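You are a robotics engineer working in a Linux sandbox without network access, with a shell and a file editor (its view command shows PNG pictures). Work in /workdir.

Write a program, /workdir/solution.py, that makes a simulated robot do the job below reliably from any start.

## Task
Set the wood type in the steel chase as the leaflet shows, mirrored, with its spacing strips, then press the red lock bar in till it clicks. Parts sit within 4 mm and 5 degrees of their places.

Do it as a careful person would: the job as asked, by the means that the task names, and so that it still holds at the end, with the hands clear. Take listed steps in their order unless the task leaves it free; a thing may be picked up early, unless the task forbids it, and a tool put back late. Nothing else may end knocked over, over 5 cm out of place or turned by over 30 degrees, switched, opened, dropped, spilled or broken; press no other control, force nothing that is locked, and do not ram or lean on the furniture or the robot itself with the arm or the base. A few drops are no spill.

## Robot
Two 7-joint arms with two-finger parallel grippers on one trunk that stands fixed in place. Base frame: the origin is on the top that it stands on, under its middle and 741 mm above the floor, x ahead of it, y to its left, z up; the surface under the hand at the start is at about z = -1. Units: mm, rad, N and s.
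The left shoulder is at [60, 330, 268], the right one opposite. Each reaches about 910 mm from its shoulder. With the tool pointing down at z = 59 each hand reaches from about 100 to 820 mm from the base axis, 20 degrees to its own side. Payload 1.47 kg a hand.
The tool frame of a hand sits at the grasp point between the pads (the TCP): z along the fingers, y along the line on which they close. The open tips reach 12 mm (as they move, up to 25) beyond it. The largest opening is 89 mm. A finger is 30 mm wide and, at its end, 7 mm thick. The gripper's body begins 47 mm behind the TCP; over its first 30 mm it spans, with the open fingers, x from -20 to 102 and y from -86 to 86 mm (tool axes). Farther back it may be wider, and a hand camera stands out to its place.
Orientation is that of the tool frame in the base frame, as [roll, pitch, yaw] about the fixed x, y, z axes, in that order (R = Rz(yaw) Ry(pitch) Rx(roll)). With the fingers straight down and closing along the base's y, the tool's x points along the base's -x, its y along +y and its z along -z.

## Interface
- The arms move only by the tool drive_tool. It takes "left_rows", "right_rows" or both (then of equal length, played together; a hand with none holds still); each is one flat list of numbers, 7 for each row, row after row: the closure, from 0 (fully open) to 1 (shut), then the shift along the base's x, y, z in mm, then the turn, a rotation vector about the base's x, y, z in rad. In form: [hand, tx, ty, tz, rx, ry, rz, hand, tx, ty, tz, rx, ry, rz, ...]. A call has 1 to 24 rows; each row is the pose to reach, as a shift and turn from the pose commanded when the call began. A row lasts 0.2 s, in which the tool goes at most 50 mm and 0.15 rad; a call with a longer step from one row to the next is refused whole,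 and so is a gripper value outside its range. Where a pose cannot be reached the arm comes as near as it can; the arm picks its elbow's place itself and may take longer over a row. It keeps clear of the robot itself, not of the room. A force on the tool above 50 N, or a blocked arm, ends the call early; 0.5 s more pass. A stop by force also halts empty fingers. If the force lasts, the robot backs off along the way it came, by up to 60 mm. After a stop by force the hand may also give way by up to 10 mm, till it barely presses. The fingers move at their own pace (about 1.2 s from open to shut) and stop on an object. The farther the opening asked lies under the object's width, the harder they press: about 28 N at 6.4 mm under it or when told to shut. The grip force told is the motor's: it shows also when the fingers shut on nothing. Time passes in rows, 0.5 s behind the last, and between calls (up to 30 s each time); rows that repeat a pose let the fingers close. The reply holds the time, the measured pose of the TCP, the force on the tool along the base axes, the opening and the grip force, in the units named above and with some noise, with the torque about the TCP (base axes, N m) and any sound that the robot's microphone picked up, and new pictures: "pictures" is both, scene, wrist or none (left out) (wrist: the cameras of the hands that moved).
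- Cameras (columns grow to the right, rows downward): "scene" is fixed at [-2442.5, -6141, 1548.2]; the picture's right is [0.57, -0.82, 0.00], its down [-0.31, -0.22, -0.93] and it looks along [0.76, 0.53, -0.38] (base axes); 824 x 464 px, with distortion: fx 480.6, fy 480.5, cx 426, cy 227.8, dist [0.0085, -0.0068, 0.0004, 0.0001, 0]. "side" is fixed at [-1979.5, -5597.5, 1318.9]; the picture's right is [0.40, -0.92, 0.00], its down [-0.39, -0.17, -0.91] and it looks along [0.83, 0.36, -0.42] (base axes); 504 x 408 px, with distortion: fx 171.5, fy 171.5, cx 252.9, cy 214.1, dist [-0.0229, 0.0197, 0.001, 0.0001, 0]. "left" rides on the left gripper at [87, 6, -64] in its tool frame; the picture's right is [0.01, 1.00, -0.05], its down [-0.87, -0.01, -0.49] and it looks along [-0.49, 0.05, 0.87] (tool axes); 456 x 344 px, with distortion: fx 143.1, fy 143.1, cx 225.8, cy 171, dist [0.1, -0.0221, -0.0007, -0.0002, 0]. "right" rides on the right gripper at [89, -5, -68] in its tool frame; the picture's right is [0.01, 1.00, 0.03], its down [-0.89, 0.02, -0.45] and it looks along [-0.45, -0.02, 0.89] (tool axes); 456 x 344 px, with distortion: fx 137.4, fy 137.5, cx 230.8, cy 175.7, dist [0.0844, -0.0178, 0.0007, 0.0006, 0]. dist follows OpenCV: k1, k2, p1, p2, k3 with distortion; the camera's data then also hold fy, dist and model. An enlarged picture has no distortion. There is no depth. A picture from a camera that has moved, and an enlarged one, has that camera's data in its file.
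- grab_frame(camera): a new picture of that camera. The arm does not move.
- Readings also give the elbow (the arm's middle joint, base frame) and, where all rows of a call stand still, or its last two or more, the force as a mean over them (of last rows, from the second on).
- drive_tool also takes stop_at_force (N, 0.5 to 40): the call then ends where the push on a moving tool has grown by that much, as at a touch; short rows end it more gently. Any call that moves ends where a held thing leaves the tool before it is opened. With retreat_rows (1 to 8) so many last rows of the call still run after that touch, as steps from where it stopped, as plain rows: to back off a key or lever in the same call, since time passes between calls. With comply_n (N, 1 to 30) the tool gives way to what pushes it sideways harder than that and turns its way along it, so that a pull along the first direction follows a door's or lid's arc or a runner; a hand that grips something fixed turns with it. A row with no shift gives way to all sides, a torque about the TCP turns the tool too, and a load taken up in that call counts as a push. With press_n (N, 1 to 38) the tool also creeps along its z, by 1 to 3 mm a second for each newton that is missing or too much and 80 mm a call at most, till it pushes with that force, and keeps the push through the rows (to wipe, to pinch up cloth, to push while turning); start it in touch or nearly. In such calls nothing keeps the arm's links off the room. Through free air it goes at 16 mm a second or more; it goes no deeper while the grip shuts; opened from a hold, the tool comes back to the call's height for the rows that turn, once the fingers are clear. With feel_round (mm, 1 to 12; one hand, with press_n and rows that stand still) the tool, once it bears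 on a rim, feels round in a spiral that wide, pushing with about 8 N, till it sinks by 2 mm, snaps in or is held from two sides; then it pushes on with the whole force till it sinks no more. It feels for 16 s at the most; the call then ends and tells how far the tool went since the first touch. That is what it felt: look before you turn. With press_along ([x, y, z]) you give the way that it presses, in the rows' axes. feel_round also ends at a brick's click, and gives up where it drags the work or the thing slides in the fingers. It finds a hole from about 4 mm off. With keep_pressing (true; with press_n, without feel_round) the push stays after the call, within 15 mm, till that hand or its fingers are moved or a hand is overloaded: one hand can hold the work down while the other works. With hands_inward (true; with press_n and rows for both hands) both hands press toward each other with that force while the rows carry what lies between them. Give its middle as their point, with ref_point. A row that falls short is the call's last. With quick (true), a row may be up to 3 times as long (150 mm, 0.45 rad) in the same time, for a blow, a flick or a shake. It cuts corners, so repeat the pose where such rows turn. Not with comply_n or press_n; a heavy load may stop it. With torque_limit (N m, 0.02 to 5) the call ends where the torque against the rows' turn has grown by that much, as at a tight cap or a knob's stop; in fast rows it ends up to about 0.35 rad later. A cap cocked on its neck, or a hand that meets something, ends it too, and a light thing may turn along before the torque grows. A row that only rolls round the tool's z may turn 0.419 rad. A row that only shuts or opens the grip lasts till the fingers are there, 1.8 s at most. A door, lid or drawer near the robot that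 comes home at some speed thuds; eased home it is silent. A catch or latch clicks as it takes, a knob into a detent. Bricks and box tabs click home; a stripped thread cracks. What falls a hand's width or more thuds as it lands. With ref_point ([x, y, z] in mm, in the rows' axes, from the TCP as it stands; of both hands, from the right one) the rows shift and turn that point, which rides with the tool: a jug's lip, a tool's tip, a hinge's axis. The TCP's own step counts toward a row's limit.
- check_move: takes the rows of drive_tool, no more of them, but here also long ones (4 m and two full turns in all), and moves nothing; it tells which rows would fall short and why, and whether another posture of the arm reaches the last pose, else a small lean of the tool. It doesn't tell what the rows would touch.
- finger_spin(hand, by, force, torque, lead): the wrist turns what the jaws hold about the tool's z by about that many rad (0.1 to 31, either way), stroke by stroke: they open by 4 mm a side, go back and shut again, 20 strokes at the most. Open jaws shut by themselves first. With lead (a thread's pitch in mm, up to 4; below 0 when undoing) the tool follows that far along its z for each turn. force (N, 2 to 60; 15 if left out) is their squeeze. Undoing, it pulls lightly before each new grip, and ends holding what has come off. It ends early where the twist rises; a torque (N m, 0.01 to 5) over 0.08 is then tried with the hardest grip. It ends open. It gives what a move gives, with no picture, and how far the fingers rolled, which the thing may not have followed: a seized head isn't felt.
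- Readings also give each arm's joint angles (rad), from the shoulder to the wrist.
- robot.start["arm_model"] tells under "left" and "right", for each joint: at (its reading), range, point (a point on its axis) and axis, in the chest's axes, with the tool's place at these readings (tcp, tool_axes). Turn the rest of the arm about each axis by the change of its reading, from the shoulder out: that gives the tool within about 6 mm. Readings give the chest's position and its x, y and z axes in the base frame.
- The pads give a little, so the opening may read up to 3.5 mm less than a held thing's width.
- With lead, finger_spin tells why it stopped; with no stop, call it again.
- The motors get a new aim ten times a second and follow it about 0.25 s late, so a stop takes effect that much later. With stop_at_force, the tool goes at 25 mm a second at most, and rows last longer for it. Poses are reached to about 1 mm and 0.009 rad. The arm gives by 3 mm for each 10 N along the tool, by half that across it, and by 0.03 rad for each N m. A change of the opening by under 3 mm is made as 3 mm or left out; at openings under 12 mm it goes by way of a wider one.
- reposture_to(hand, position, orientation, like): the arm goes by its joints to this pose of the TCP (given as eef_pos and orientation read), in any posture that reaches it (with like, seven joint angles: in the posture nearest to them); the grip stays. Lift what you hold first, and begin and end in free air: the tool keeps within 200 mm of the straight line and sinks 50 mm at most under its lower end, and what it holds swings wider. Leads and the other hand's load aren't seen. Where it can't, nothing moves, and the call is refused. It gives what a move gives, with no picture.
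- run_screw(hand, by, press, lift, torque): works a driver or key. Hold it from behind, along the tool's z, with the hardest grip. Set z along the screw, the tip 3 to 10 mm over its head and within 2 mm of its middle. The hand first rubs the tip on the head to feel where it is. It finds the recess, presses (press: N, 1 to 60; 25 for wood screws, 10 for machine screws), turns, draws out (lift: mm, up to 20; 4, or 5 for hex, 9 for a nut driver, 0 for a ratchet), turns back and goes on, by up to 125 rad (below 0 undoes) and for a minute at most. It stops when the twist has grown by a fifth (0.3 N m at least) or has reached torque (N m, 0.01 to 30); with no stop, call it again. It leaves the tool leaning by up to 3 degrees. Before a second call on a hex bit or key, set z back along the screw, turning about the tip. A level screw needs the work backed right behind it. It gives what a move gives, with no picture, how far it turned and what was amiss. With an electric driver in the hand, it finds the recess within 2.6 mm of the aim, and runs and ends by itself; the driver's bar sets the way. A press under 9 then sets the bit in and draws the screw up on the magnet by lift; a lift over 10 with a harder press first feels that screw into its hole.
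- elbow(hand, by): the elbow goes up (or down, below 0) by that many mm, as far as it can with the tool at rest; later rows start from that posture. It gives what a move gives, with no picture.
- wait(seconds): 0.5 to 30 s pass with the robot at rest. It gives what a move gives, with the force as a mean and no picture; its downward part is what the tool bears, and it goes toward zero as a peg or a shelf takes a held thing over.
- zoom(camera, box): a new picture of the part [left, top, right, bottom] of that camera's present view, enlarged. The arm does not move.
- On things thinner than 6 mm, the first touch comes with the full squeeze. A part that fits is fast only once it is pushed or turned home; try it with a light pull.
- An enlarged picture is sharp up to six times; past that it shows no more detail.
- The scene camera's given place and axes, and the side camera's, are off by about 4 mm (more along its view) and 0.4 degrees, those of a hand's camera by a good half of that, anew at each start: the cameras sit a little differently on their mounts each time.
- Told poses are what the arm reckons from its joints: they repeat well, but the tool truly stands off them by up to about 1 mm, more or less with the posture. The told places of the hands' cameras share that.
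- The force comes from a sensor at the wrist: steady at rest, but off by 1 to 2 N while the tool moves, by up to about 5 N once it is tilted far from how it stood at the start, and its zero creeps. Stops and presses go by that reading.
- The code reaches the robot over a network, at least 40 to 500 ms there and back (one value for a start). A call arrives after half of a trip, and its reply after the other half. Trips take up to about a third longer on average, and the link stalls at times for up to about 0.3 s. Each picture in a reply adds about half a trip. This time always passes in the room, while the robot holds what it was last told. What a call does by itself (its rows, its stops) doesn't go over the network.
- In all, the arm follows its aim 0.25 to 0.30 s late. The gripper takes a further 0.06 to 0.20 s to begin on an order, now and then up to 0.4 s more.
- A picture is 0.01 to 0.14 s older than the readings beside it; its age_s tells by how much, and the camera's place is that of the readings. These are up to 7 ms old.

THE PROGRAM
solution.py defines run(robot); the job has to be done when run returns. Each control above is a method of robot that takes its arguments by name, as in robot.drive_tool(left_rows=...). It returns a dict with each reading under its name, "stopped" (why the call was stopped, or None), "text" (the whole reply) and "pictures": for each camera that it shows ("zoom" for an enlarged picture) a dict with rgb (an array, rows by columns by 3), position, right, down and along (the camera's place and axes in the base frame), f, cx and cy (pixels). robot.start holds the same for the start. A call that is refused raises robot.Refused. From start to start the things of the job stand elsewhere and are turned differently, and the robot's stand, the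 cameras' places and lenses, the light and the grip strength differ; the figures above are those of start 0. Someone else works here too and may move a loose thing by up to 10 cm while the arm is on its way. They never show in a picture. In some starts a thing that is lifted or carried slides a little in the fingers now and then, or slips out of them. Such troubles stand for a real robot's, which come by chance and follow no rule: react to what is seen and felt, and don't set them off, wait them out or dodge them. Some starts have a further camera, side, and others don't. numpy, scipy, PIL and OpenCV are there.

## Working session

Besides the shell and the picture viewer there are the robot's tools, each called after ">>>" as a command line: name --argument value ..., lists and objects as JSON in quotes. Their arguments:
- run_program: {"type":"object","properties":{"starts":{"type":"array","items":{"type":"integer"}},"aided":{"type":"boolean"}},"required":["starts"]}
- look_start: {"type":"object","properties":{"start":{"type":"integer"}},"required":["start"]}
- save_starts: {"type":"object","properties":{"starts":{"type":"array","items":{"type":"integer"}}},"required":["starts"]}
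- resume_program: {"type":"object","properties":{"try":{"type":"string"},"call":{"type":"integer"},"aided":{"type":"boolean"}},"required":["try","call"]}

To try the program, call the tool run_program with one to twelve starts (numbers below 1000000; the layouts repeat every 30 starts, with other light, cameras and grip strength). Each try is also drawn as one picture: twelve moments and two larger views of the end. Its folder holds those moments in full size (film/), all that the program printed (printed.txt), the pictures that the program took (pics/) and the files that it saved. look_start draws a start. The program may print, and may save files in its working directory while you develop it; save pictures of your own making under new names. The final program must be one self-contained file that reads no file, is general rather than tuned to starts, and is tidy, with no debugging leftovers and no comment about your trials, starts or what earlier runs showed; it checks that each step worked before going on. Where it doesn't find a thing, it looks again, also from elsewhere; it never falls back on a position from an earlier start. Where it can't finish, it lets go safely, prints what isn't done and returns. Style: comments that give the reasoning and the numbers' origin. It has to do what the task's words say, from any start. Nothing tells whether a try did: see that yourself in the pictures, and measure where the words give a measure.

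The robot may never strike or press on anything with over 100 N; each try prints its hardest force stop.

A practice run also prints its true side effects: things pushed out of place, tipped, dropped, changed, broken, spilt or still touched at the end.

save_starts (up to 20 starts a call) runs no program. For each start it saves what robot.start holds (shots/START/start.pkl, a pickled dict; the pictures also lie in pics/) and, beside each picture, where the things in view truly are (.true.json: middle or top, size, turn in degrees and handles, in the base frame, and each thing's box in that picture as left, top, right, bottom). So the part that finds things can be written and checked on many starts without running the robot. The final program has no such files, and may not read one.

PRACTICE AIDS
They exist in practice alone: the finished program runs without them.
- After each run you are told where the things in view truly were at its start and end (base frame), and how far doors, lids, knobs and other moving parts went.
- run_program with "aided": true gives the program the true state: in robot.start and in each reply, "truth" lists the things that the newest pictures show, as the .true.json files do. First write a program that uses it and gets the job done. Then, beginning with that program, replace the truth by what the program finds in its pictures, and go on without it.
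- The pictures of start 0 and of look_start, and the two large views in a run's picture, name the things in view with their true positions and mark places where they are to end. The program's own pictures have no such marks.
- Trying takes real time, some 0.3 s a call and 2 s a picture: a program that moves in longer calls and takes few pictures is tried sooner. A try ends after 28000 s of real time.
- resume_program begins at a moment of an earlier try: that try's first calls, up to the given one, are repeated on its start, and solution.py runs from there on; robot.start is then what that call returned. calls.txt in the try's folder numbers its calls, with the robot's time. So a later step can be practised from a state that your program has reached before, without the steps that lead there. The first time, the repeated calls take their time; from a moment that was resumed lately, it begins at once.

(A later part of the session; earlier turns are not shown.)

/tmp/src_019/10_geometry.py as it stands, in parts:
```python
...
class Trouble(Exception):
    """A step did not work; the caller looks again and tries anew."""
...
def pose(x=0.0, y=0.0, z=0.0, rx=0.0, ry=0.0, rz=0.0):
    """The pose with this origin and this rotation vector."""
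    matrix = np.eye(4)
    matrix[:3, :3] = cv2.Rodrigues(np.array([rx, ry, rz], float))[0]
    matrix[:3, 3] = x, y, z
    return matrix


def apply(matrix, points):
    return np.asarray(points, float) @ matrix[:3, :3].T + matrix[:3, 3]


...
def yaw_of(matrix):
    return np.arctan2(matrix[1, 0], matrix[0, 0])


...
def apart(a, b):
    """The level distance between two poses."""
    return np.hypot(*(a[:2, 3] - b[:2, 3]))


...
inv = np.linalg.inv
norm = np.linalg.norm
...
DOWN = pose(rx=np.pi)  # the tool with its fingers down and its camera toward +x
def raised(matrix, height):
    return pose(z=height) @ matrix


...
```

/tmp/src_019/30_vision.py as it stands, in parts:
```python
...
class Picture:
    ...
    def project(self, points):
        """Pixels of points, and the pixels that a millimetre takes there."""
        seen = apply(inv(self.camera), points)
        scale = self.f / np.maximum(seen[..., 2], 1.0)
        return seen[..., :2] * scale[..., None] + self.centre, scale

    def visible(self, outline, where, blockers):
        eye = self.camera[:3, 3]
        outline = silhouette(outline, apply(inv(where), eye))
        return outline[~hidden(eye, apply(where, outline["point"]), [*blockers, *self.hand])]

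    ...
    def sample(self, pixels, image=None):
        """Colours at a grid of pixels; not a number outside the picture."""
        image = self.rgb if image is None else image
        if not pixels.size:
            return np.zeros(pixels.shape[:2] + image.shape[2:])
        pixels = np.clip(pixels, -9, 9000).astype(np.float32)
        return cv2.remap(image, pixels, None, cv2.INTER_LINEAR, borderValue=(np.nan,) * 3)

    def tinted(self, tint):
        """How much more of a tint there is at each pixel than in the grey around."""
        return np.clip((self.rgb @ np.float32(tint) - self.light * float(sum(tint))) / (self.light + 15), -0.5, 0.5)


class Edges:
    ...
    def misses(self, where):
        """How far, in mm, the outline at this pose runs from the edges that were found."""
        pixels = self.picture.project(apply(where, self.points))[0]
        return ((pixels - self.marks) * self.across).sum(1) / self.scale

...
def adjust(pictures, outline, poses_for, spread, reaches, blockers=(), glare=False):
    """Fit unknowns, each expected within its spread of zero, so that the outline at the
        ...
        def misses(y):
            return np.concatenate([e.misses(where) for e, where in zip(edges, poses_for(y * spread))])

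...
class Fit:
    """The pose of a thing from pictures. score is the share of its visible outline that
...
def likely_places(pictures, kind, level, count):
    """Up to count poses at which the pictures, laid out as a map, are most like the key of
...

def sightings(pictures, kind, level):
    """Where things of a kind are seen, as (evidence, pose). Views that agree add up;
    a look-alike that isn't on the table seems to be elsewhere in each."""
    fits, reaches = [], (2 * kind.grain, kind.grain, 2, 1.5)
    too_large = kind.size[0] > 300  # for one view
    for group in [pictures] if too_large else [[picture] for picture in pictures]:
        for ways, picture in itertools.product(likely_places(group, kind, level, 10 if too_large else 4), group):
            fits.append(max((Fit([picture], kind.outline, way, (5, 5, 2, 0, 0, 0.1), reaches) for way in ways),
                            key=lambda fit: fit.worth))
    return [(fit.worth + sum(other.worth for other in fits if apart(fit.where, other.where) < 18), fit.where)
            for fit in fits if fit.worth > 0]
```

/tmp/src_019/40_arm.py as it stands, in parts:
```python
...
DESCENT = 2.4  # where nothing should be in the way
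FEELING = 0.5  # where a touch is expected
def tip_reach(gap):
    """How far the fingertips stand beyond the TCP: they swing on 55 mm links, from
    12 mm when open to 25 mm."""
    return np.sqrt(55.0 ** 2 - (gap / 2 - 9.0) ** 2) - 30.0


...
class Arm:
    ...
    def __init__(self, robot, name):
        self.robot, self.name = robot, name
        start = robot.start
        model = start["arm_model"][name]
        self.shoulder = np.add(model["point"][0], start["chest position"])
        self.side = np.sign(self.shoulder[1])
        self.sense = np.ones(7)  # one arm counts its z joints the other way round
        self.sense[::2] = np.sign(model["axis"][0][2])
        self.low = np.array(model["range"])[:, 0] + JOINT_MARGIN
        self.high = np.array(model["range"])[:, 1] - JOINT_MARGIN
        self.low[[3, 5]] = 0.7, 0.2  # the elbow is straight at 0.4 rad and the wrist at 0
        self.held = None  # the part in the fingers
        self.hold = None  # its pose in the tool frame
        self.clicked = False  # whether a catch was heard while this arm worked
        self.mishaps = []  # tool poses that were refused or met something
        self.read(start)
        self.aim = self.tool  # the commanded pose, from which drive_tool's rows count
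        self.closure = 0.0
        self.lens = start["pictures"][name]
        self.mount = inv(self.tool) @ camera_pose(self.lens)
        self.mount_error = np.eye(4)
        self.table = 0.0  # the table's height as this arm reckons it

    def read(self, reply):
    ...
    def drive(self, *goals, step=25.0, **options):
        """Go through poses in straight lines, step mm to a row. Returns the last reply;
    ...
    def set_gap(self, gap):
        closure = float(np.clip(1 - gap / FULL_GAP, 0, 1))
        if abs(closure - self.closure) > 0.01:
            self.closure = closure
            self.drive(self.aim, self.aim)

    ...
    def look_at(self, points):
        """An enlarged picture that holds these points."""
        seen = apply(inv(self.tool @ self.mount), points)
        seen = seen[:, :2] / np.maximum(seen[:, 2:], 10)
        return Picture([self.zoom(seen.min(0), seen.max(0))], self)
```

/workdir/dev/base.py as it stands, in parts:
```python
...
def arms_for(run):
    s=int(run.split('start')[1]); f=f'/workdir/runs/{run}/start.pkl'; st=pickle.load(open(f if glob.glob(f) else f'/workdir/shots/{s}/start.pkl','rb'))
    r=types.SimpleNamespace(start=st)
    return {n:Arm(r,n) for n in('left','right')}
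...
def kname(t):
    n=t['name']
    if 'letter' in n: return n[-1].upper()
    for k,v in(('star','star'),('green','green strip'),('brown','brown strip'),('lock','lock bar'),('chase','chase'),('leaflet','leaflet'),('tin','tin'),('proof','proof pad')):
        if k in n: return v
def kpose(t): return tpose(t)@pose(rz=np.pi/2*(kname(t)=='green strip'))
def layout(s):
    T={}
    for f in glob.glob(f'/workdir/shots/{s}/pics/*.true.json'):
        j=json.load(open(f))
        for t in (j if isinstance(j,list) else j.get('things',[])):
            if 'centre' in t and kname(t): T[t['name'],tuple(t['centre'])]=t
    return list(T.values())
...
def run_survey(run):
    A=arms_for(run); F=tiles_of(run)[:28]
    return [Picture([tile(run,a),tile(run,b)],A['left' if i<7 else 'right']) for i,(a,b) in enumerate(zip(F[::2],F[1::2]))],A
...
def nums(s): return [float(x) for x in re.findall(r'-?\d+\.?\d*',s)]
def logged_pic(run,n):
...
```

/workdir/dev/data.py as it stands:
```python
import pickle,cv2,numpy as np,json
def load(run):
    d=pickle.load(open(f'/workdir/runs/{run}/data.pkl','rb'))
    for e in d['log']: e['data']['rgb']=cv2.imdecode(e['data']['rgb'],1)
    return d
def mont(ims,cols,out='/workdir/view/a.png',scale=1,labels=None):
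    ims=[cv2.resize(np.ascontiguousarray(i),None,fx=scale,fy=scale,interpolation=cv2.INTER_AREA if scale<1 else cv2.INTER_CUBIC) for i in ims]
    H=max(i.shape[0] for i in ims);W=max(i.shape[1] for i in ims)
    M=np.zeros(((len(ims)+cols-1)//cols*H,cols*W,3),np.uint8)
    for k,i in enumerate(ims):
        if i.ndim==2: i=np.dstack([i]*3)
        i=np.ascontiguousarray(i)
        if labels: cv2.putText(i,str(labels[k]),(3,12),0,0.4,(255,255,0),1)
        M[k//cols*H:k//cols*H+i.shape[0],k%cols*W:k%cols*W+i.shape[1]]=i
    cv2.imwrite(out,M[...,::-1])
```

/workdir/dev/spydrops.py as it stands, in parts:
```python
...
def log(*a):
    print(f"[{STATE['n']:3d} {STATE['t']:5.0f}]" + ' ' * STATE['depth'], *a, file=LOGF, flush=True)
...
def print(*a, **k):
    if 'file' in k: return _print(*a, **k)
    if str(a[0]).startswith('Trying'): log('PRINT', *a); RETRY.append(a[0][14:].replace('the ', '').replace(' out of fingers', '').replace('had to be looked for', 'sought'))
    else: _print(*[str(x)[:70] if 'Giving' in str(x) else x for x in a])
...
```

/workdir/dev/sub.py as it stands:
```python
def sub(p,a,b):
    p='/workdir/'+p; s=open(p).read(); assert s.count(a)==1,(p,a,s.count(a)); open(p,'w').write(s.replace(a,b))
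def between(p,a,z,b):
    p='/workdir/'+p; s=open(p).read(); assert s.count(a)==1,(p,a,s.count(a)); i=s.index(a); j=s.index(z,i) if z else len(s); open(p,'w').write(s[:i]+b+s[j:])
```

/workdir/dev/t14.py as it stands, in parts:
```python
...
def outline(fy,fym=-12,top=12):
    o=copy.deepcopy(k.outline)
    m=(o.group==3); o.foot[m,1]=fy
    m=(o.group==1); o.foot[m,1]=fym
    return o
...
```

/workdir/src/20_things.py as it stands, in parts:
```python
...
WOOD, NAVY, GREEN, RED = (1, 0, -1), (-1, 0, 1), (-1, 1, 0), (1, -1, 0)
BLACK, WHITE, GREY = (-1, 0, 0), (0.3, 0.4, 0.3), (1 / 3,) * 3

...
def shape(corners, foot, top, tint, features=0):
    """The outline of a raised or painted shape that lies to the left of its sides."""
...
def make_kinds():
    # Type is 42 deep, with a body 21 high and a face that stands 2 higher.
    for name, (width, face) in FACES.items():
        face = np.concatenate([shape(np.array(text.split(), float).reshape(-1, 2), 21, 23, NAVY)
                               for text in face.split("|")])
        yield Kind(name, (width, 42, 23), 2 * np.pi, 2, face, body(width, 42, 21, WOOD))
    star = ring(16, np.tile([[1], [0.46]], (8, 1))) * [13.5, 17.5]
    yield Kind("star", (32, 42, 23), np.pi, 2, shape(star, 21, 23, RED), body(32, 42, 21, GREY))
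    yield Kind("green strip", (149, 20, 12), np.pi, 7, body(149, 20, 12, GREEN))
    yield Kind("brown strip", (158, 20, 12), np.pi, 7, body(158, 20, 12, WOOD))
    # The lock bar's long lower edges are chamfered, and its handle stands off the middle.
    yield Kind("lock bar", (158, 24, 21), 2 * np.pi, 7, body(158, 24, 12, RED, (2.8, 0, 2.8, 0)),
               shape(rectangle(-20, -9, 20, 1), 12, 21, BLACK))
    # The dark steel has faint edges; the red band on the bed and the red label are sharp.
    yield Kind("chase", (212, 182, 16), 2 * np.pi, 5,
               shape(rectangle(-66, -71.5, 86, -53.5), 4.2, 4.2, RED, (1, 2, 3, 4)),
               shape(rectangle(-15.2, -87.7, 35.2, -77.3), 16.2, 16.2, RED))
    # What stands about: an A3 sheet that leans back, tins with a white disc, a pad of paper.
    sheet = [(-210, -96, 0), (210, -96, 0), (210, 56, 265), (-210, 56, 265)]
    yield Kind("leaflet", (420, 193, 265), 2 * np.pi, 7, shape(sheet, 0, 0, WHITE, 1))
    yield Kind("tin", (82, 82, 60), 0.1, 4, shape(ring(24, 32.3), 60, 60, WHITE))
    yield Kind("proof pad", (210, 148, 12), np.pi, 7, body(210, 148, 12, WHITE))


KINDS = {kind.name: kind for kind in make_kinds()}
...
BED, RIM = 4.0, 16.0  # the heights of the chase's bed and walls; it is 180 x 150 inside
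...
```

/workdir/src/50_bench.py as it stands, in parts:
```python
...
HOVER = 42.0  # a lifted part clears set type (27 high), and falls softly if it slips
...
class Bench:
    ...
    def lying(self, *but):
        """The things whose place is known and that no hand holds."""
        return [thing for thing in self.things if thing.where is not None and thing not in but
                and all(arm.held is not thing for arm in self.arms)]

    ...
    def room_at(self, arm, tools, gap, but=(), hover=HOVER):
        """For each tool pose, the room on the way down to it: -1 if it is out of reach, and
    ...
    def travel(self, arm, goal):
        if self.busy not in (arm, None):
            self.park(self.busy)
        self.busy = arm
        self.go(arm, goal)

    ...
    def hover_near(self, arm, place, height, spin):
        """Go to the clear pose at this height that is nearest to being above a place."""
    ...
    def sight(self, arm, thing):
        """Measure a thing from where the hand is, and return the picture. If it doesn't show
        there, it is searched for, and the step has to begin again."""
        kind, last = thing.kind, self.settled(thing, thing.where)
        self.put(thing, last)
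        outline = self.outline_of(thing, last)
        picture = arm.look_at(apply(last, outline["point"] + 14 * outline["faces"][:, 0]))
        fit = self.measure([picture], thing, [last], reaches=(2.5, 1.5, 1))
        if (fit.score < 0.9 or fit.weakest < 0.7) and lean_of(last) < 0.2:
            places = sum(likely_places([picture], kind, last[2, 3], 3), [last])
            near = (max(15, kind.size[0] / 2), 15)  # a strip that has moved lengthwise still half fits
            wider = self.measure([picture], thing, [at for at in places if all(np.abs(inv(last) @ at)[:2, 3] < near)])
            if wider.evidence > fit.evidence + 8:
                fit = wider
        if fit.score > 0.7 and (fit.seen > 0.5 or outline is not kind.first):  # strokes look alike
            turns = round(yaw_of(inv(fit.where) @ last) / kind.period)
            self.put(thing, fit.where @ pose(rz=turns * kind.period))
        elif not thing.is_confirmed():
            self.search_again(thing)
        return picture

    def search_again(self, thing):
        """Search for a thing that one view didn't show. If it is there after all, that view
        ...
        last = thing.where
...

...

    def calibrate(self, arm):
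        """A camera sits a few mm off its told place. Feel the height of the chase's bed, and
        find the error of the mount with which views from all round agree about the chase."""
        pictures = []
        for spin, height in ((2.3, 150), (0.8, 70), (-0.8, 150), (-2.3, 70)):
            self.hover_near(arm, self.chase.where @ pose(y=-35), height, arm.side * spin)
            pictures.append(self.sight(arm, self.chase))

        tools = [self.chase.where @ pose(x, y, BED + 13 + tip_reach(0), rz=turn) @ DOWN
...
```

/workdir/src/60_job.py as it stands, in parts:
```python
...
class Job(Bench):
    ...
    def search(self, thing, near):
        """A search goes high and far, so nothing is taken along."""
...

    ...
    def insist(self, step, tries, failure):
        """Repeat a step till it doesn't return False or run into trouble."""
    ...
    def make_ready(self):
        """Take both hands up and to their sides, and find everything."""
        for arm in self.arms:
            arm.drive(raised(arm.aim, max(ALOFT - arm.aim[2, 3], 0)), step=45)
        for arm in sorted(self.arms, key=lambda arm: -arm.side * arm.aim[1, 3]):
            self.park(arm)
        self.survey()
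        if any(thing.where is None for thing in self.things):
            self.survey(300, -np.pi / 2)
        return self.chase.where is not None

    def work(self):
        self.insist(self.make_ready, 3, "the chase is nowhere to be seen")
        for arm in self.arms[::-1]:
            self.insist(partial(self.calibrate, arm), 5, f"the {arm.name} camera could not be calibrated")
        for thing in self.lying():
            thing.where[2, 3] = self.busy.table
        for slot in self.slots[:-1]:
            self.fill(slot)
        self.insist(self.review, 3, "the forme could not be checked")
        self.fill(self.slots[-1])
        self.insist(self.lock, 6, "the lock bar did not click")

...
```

View /workdir/view/a.png

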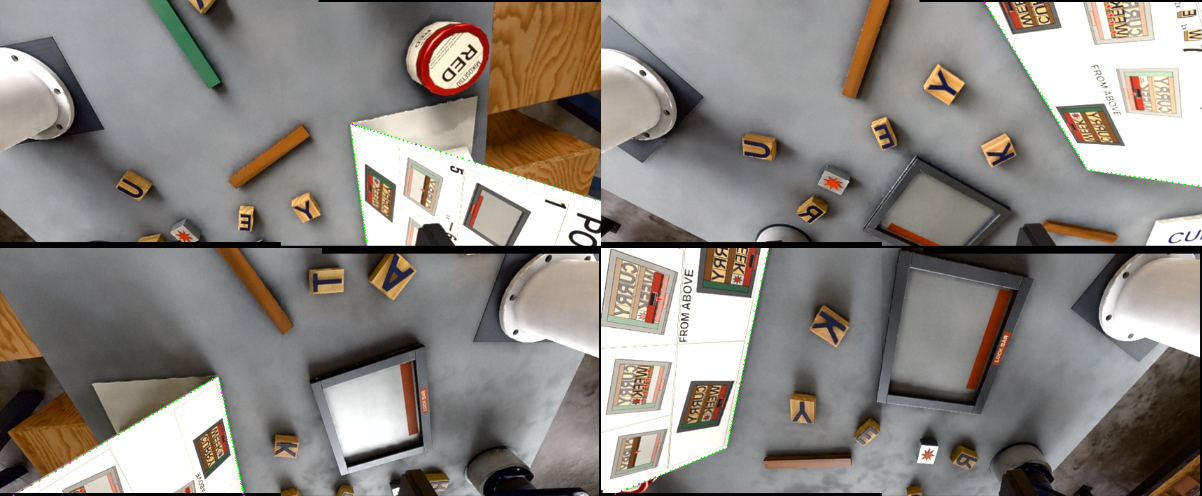

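```bash
cd /workdir && python3 - <<'E'
import sys; sys.path.insert(0,'dev')
from sub import *
V='src/30_vision.py'
between(V,'def sightings(',None,'''def contrast(pictures, outline, poses):
    """For each pose, how much more tinted the pictures are 15 mm inside an outline than outside."""
    total = 0
    for picture in pictures:
        image = picture.tinted(outline["tint"][0])
        inside, outside = (picture.sample(picture.project([apply(where, outline["point"] + way * outline["faces"][:, 0])
                                                           for where in poses])[0], image) for way in (-15, 15))
        total += np.nansum(inside - outside, 1)
    return total


def sightings(pictures, kind, level):
    """Where things of a kind are seen, as (evidence, pose). Views that agree add up;
    a look-alike that isn't on the table seems to be elsewhere in each."""
    if kind.name == "leaflet":  # too large for one view, and its key is just like the table's edge
        poses = sum(likely_places(pictures, kind, level, 150), [pose()])
        best = np.argsort(-contrast(pictures, kind.outline[::2], poses))[:4]
        candidates = [(picture, [poses[i]]) for picture in pictures for i in best]
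    else:
        candidates = [(picture, ways) for picture in pictures for ways in likely_places([picture], kind, level, 4)]
    fits = [max((Fit([picture], kind.outline, way, (5, 5, 2, 0, 0, 0.1), (2 * kind.grain, kind.grain, 2, 1.5))
                 for way in ways), key=lambda fit: fit.worth) for picture, ways in candidates]
    return [(fit.worth + sum(other.worth for other in fits if apart(fit.where, other.where) < 18), fit.where)
            for fit in fits if fit.worth > 0]
''')
sub('src/20_things.py','shape(sheet, 0, 0, WHITE, 1)','shape(sheet, 0, 0, WHITE, (1, 2, 3, 4))')
E
cd dev; cat > t26.py <<'E'
from base import *
import time
k=KINDS['leaflet']
for run in sys.argv[1:]:
    s=int(run.split('start')[1]); pics,A=run_survey(run); t0=time.time()
    poses=sum(likely_places(pics,k,0,150),[pose()]); c=contrast(pics,k.outline[::2],poses); o=np.argsort(-c)
    S=sorted(sightings(pics,k,0),key=lambda o:-o[0]); best=S[0][1]
    L=[t for t in layout(s) if kname(t)=='leaflet']
    rival=max([c[i] for i in o if apart(poses[i],best)>100]); 
    print(run,best[:2,3].round(),[t['centre'][:2] for t in L],'ev',round(S[0][0],1),'rival ev',round(max([e for e,w in S if apart(w,best)>60],default=0),1),'contrast',round(c[o[0]]),round(rival),'peak no',o[0]//2,'of',len(poses)//2,'d',round(apart(poses[o[0]],best)),round(time.time()-t0))
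E
(python3 t26.py $(cd ../runs; ls -d 019_* 018_start[2368]) > /tmp/a.txt & python3 t26.py $(cd ../runs; ls -d 020_*) > /tmp/b.txt; wait); cat /tmp/a.txt /tmp/b.txt
```

```text
018_start2 [593.  84.] [[595.0, 79.0]] ev 1.7 rival ev 0.0 contrast 89 87 peak no 2 of 150 d 2 4
018_start3 [ 640. -156.] [[638.0, -159.0]] ev 1.5 rival ev 0.2 contrast 110 110 peak no 5 of 150 d 388 4
020_start10 [251.   1.] [[569.0, 88.0]] ev 0.0 rival ev 0 contrast 115 112 peak no 5 of 150 d 76 3
020_start11 [ 298. -215.] [] ev 0.1 rival ev 0 contrast 96 96 peak no 56 of 150 d 504 4
020_start12 [616.   7.] [[622.0, 5.0]] ev 1.8 rival ev 0.1 contrast 119 116 peak no 11 of 150 d 5 4
020_start13 [630. 277.] [] ev 1.9 rival ev 0.0 contrast 127 98 peak no 0 of 150 d 7 3
020_start15 [506. 121.] [[509.0, 124.0]] ev 1.7 rival ev 0.0 contrast 140 140 peak no 2 of 150 d 144 4
020_start16 [ 604. -172.] [[603.0, -175.0]] ev 1.7 rival ev 0 contrast 148 148 peak no 1 of 150 d 528 3
020_start17 [619. -25.] [[619.0, -25.0]] ev 2.0 rival ev 0.2 contrast 128 88 peak no 0 of 150 d 4 4
020_start9 [ 15. -71.] [[647.0, 83.0]] ev 0.4 rival ev 0.1 contrast 110 110 peak no 11 of 150 d 320 3Traceback (most recent call last):
  File "/workdir/dev/t26.py", line 7, in <module>
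    S=sorted(sightings(pics,k,0),key=lambda o:-o[0]); best=S[0][1]
                                                           ~^^^
IndexError: list index out of range
```

```bash
cd /workdir/dev; python3 - <<'E'
from base import *
import os
k=KINDS['leaflet']; o=k.outline[::2]
for run in sorted(os.listdir('../runs')):
    if run[:3] not in('018','019','020'): continue
    s=int(run.split('start')[1]); L=[t for t in layout(s) if kname(t)=='leaflet']
    if not L: continue
    pics,A=run_survey(run); w=kpose(L[0]); out=[]
    for p in pics:
        v=p.visible(o,w,[]) if 0 else o
        a,b=(p.sample(p.project([apply(w,v['point']+d*v['faces'][:,0])])[0]).mean(2)[0] for d in(-9,9))
        g=np.isfinite(a+b)
        if g.sum()>25: out.append(f'{np.median(a[g]):.0f}/{np.median(b[g]):.0f}')
    print(run,*out,'| medians',*[int(x) for x in np.percentile([np.nanmedian(p.rgb) for p in pics],[0,50,100])],'| p80',*[int(x) for x in np.sort([np.nanpercentile(p.rgb.mean(2),80) for p in pics])[[0,6,9]]])
E
```

```text
018_start0 197/111 207/64 256/89 256/92 | medians 62 90 125 | p80 85 111 128
018_start1 217/91 220/83 232/117 243/89 232/93 | medians 44 85 116 | p80 88 109 116
018_start2 225/94 207/91 216/99 221/104 | medians 51 97 124 | p80 101 132 136
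018_start3 184/119 174/93 165/90 159/84 191/115 | medians 79 89 109 | p80 94 111 118
018_start5 213/105 253/114 228/104 217/89 240/112 | medians 96 109 127 | p80 114 133 142
018_start6 240/84 224/80 231/78 231/83 | medians 84 90 100 | p80 93 111 115
018_start7 243/97 242/87 241/78 211/64 209/77 | medians 78 92 101 | p80 96 117 121
018_start8 214/103 226/77 234/85 206/171 169/70 | medians 79 89 100 | p80 89 109 119
019_start0 199/110 209/63 256/88 256/88 | medians 62 90 125 | p80 85 112 129
019_start1 215/90 219/86 233/136 238/94 228/91 | medians 43 84 115 | p80 87 107 116
019_start14 244/84 205/68 230/73 170/61 222/65 | medians 59 78 105 | p80 81 96 116
019_start22 189/82 171/78 169/80 108/65 156/79 212/89 206/97 | medians 77 89 109 | p80 102 120 122
019_start5 211/104 236/103 229/101 214/89 223/110 | medians 93 104 120 | p80 111 128 141
019_start7 244/98 241/91 241/80 214/63 209/75 | medians 77 94 102 | p80 91 118 122
020_start10 156/101 201/101 198/104 212/90 211/115 | medians 91 101 130 | p80 107 130 137
020_start12 234/91 238/109 210/91 203/96 | medians 47 98 122 | p80 106 125 132
020_start15 155/67 102/155 146/82 145/62 166/60 166/72 141/67 139/62 | medians 67 83 95 | p80 91 100 107
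020_start16 202/96 200/93 199/83 193/86 200/91 | medians 73 92 110 | p80 103 112 113
020_start17 210/99 209/108 193/92 203/101 | medians 96 105 119 | p80 108 124 131
020_start9 153/80 171/85 178/80 207/63 184/85 | medians 68 78 97 | p80 80 105 109
```

```bash
cd /workdir && python3 - <<'E'
import sys; sys.path.insert(0,'dev')
from sub import *
V='src/30_vision.py'
sub(V,'''        """How much more of a tint there is at each pixel than in the grey around."""
''','''        """How much more of a tint there is at each pixel than in the grey around. A sheet fills
        its own surroundings, but is brighter than the exposure makes the table (about 110)."""
        if tuple(tint) == SHEET:
            return np.clip((self.rgb @ np.float32(tint) - 120) / 100, 0, 0.7)
''')
sub(V,'likely_places(pictures, kind, level, 150)','likely_places(pictures, kind, level, 50)')
sub('src/20_things.py','shape(sheet, 0, 0, WHITE,','shape(sheet, 0, 0, SHEET,')
sub('src/20_things.py','BLACK, WHITE, GREY = (-1, 0, 0), (0.3, 0.4, 0.3), (1 / 3,) * 3','BLACK, WHITE, SHEET, GREY = (-1, 0, 0), (0.3, 0.4, 0.3), (0, 0.3, 0.7), (1 / 3,) * 3')
sub('dev/t26.py','k,0,150)','k,0,50)')
E
cd dev; (python3 t26.py $(cd ../runs; ls -d 019_* 018_start[23]) > /tmp/a.txt & python3 t26.py $(cd ../runs; ls -d 020_* 018_start[68]) > /tmp/b.txt; wait); cat /tmp/a.txt /tmp/b.txt
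```

```text
018_start2 [593.  84.] [[595.0, 79.0]] ev 1.7 rival ev 0 contrast 145 91 peak no 0 of 50 d 2 3
018_start3 [ 640. -156.] [[638.0, -159.0]] ev 1.5 rival ev 0.0 contrast 113 60 peak no 1 of 50 d 1 3
019_start0 [608. -89.] [[612.0, -93.0]] ev 1.7 rival ev 0 contrast 129 55 peak no 0 of 50 d 12 3
019_start1 [ 575. -159.] [[572.0, -157.0]] ev 2.3 rival ev 0 contrast 116 61 peak no 0 of 50 d 7 2
019_start14 [572. 101.] [[573.0, 97.0]] ev 2.1 rival ev 0.7 contrast 180 79 peak no 0 of 50 d 2 2
019_start20 [573. 274.] [] ev 1.5 rival ev 0 contrast 90 74 peak no 0 of 50 d 9 3
019_start21 [538. 285.] [] ev 2.2 rival ev 0 contrast 120 72 peak no 0 of 50 d 2 3
019_start22 [ 498. -144.] [[501.0, -146.0]] ev 2.2 rival ev 0.0 contrast 236 70 peak no 0 of 50 d 2 3
019_start5 [659. 134.] [[660.0, 135.0]] ev 1.8 rival ev 0 contrast 133 78 peak no 0 of 50 d 3 3
019_start7 [650.  91.] [[649.0, 92.0]] ev 1.9 rival ev 0.1 contrast 156 72 peak no 0 of 50 d 3 3
018_start6 [652.  46.] [[655.0, 40.0]] ev 1.6 rival ev 0 contrast 115 64 peak no 0 of 50 d 1 3
018_start8 [620.  60.] [[624.0, 56.0]] ev 1.9 rival ev 0 contrast 110 69 peak no 0 of 50 d 6 2
020_start10 [566.  88.] [[569.0, 88.0]] ev 1.9 rival ev 0.7 contrast 161 79 peak no 0 of 50 d 1 2
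020_start11 [606.   2.] [] ev 1.5 rival ev 0 contrast 76 59 peak no 2 of 50 d 3 2
020_start12 [616.   7.] [[622.0, 5.0]] ev 1.8 rival ev 0.9 contrast 110 53 peak no 0 of 50 d 10 3
020_start13 [630. 277.] [] ev 1.9 rival ev 0.0 contrast 140 68 peak no 0 of 50 d 6 3
020_start15 [506. 121.] [[509.0, 124.0]] ev 1.7 rival ev 0.5 contrast 92 57 peak no 0 of 50 d 7 3
020_start16 [ 604. -172.] [[603.0, -175.0]] ev 1.7 rival ev 0 contrast 136 85 peak no 0 of 50 d 6 3
020_start17 [619. -25.] [[619.0, -25.0]] ev 2.0 rival ev 0 contrast 183 77 peak no 0 of 50 d 4 4
020_start9 [651.  85.] [[647.0, 83.0]] ev 1.7 rival ev 0.0 contrast 120 67 peak no 0 of 50 d 6 2
```

```bash
cd /workdir && python3 - <<'E'
import sys; sys.path.insert(0,'dev')
from sub import *
V='src/30_vision.py'; B='src/50_bench.py'; J='src/60_job.py'
sub(V,'''        best = np.argsort(-contrast(pictures, kind.outline[::2], poses))[:4]
        candidates = [(picture, [poses[i]]) for picture in pictures for i in best]
''','''        best = poses[np.argmax(contrast(pictures, kind.outline[::2], poses))]
        candidates = [(picture, [best]) for picture in pictures]
''')
between(B,'    def calibrate(self',None,'''    def fit_mount(self, pictures, level, doubt):
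        """The pose of the chase, within doubt of a level, and the error of the camera's mount
        with which all pictures agree about it."""
        guess = pose(*self.chase.where[:2, 3], level, rz=yaw_of(self.chase.where))

        def chase_as_told(x):
            return [picture.camera @ inv(picture.camera @ pose(*x[6:])) @ guess @ pose(*x[:6]) for picture in pictures]

        spread = (5, 5, doubt, 0, 0, 0.05, 2.5, 2.5, 4, 0.004, 0.004, 0.004)
        x, edges = adjust(pictures, self.chase.kind.outline, chase_as_told, spread, (14, 10, 6, 4, 3, 2))
        near = [np.sum(np.abs(e.misses(where)) < 1.2) / max(e.counts.sum(), 1) for e, where in zip(edges, chase_as_told(x))]
        if sorted(near)[1] < 0.5:  # one view may be lost to glare
            self.chase.where = None
            raise Trouble("the views of the chase don't agree")
        return guess @ pose(*x[:6]), pose(*x[6:])

    def calibrate(self, arm):
        """A camera sits a few mm off its told place. Find by how much, from views of the
        chase from all round and from the height of its bed, which the fingers feel."""
        def view():
            outline = self.chase.kind.outline
            return arm.look_at(apply(self.chase.where, outline["point"] + 20 * outline["faces"][:, 0]))

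        arm.set_gap(0)
        pictures = []
        for spin, height in ((2.3, 150), (0.8, 70), (-0.8, 150), (-2.3, 70)):
            self.hover_near(arm, self.chase.where @ pose(y=-35), height, arm.side * spin)
            pictures.append(view())
        self.chase.where = self.fit_mount(pictures, arm.table, 5)[0]

        tools = [self.chase.where @ pose(x, y, BED + 10 + tip_reach(0), rz=turn) @ DOWN
                 for x in (0, -55, 55) for y in (0, -40, 40) for turn in np.arange(4) * np.pi / 2]
        tool = tools[np.argmax(self.room_at(arm, tools, 0, [self.chase]))]
        self.travel(arm, raised(tool, HOVER))
        pictures.append(view())
        touched = (arm.drive(tool, step=DESCENT, stop_at_force=5)["stopped"]
                   or arm.drive(raised(tool, -20), step=FEELING, stop_at_force=3)["stopped"])
        arm.read(self.robot.wait(seconds=0.5))
        table = arm.tool[2, 3] - tip_reach(0) - BED
        arm.drive(raised(tool, HOVER))
        if not touched or abs(table - self.chase.where[2, 3]) > 8:
            raise Trouble("the chase's bed was not felt where it was seen")
        self.chase.where, arm.mount_error = self.fit_mount(pictures, table, 0.01)
        arm.calibrated = True
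        for other in self.arms:
            if other is arm or not other.calibrated:
                other.table = table
''')
sub('src/40_arm.py','''        self.mount_error = np.eye(4)
''','''        self.mount_error, self.calibrated = np.eye(4), False
''')
between(J,'        return self.chase.where is not None\n','        for slot in self.slots[:-1]:','''        if self.chase.where is None:
            raise Trouble("the chase was not seen")
        for arm in self.arms[::-1]:
            if not arm.calibrated:
                self.calibrate(arm)
        for thing in self.lying():
            thing.where[2, 3] = self.busy.table

    def work(self):
        self.insist(self.make_ready, 5, "the chase could not be found and measured")
''')
sub(J,'and find everything."""','find everything, and check the cameras."""')
sub(B,'''        """Measure a thing from where the hand is, and return the picture. If it doesn't show
        there, it is searched for, and the step has to begin again."""''','''        """Measure a thing from where the hand is. If it doesn't show there, it is searched
        for, and the step has to begin again."""''')
sub(B,'''            self.search_again(thing)
        return picture
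''','''            self.search_again(thing)
''')
E
cd dev; cat > t27.py <<'E'
from base import *
rng=np.random.default_rng(0)
for run in sys.argv[1:]:
    s=int(run.split('start')[1]); A=arms_for(run); J=Job(types.SimpleNamespace(start=A['left'].robot.start)); w=kpose([t for t in layout(s) if kname(t)=='chase'][0])
    N=[];out=[]
    for l in open(f'/workdir/runs/{run}/log.txt'):
        if re.search('sight . chase',l): N.append(int(l[1:].split()[0]))
        if ' CAL ' in l:
            arm=A[l[11:].split()[1]]; v=nums(l[11:]); pics=[logged_pic(run,n)[0] for n in N[-5:]]
            for i in range(2):
                a=rng.uniform(0,7); J.chase.where=w@pose(12*np.cos(a),12*np.sin(a),rz=.02)
                try:
                    c,e=J.fit_mount(pics[:4],0,5); J.chase.where=c; c2,e2=J.fit_mount(pics,v[0],.01)
                    out.append(f'dz{c[2,3]-v[0]:+.1f} e{norm(e2[:3,3]-v[1:4]):.1f}')
                except Trouble: out.append('FAIL')
    print(run,*out,sep=' | ')
E
(python3 t27.py $(cd ../runs; ls -d 019_*) > /tmp/a.txt & python3 t27.py $(cd ../runs; ls -d 020_*) > /tmp/b.txt; wait); cat /tmp/a.txt /tmp/b.txt; cd ..; grep -h -B3 -A3 'above 50\|50 N\|overload' runs/020_start9/log.txt | cut -c1-200 | head -12
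```

```text
019_start0 | dz-1.0 e0.0 | dz-1.0 e0.0 | dz+0.2 e0.0 | dz+0.2 e0.0
019_start1 | dz+1.9 e0.0 | dz+1.9 e0.0 | dz+4.2 e0.0 | dz+4.2 e0.0
019_start14 | dz+1.1 e0.0 | dz+1.1 e0.0 | dz+3.7 e0.0 | dz+3.7 e0.0
019_start20 | dz-0.4 e0.0 | dz-0.4 e0.0 | dz-3.7 e0.0 | dz-3.8 e0.0
019_start21 | dz-0.5 e0.0 | dz-0.6 e0.0 | dz-0.4 e0.0 | dz-0.3 e0.0
019_start22 | dz+1.2 e0.0 | dz+1.2 e0.0 | dz-2.6 e0.0 | dz-2.6 e0.0
019_start5 | dz-2.5 e0.0 | dz-2.5 e0.0 | dz+0.1 e0.0 | dz+0.1 e0.0
019_start7 | dz+0.6 e0.0 | dz+0.6 e0.0 | dz-0.7 e0.0 | dz-0.7 e0.0
020_start10 | dz-0.4 e0.0 | dz-0.4 e0.0 | dz+1.9 e0.0 | dz+1.9 e0.0
020_start11 | dz+3.3 e0.0 | dz+3.3 e0.0 | dz+4.2 e0.0 | dz+4.2 e0.0
020_start12 | dz-0.8 e0.0 | dz-0.8 e0.0 | dz-0.8 e0.0 | dz-0.9 e0.0
020_start13 | dz-0.9 e0.0 | dz-0.9 e0.0 | dz-0.2 e0.0 | dz-0.2 e0.0
020_start15 | dz+0.2 e0.0 | dz+0.2 e0.0
020_start16 | dz+3.0 e0.0 | dz+3.0 e0.0 | dz+0.3 e0.0 | dz+0.4 e0.0
020_start17 | dz-1.3 e0.0 | dz-1.3 e0.0 | dz+0.7 e0.0 | dz+0.7 e0.0
020_start9 | dz-1.0 e0.0 | dz-1.0 e0.0 | dz+0.8 e0.0 | dz+0.8 e0.0
[132   192] sight l chase [294.58 135.37  -2.17] [    0.    -5. -1634.] score 1.00 weak 1.00 seen 1.00 err [-2.44 -1.61  0.83] 0.4deg tilt 0 
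[133   196]   . drive l 18 [295.  139.4  38.6] F [0.5 0.2 0.2] gap 0.0 
[134   202]   . drive l 24 [295.1 139.6  26.8] F [ 0.4 -0.1  0.3] gap 0.0 
[135   204]   . drive l 24 [295.4 139.7  25.8] F [0.3 1.6 3.9] gap 7.2 stopped in row 6: the force on the tool passed its limit at 50 N (the readings are from after the stop)
[136   205]   . wait l 0 [295.1 139.7  25.4] F [0.8 0.4 0.8] gap 0.0 
[137   207]   . drive l 3 [296.2 138.4  80. ] F [ 0.3  0.4 -0.2] gap 0.0 
[137   207] CAL left table -2.86 [-2.38  0.14  0.73] [-3. -1.  1.]
```

```bash
cd /workdir && W=165 dev/lg 020_start16 | awk '/DROP U/{f=1} f' | grep 'DROP U [ft]\|inspected' | head -5;  W=165 dev/lg 020_start17 | awk '/DROP E/{f=1} f' | grep -v 'TROUBLE\| search \| inspect \|recognised' | head -16
```

```text
[267 472] DROP U forme [204.76 -117.69 38.65] [-2. 4. 121.]
[277 484] inspected U False NONE lean 0.36 score 0.38 ev -40 seen 1.00 err [71.76 -9.53 14.42] 52.1deg tilt 90
[334 549] inspected U False NONE lean 1.54 score 0.26 ev -78 seen 0.44 err [116.52 14.43 17.55] 63.8deg tilt 90
[343 562] inspected U False NONE lean 0.38 score 0.36 ev -46 seen 1.00 err [93.8 59.39 21.61] -97.7deg tilt 90
[352 576] inspected U False NONE lean 0.07 score 0.47 ev -4 seen 1.00 err [74.23 25.24 12.6 ] -122.0deg tilt 90
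[458 811] DROP E forme [299.72 -9.19 41.97] [4. 4. -1713.]
[459 812] . drive l 2 [298.7 -13.8 105.3] F [-0.4 -0.3 -0.7] gap 54.0 
[459 812] PRINT Trying again: DROP E.
[468 821] inspected E False NONE lean 0.18 score 0.35 ev -70 seen 1.00 err [-14.45 -26.44 5.52] 3.7deg tilt 62
[468 821] survey
[491 844] park left
[524 883] inspected E False NONE lean 0.26 score 0.34 ev -60 seen 1.00 err [10.33 -32.88 8.51] -2.8deg tilt 62
[533 894] inspected E False NONE lean 0.80 score 0.41 ev -68 seen 0.99 err [1.36 3.18 -2.54] -2.3deg tilt 62
[542 906] inspected E False [296.29 -4.7 22.77] [-984. -776. -1710.] lean 1.08 score 0.88 ev 294 seen 0.98 err [0.25 0.02 0.15] -0.3deg tilt 62
[551 918] inspected E False NONE lean 0.05 score 0.36 ev -64 seen 1.00 err [0.45 -29.18 5.54] 14.0deg tilt 62
[560 930] inspected E False NONE lean 0.22 score 0.42 ev -60 seen 0.94 err [-7.78 -33.11 5.24] 11.6deg tilt 62
[569 942] inspected E False NONE lean 0.20 score 0.31 ev -88 seen 1.00 err [20.31 -52.32 5.01] -82.1deg tilt 62
[569 942] survey 
[569 942] park right
[593 970] park left
[627 1010] inspected E False NONE lean 0.09 score 0.56 ev 8 seen 0.95 err [13.61 -46.12 5.21] 11.6deg tilt 62
```

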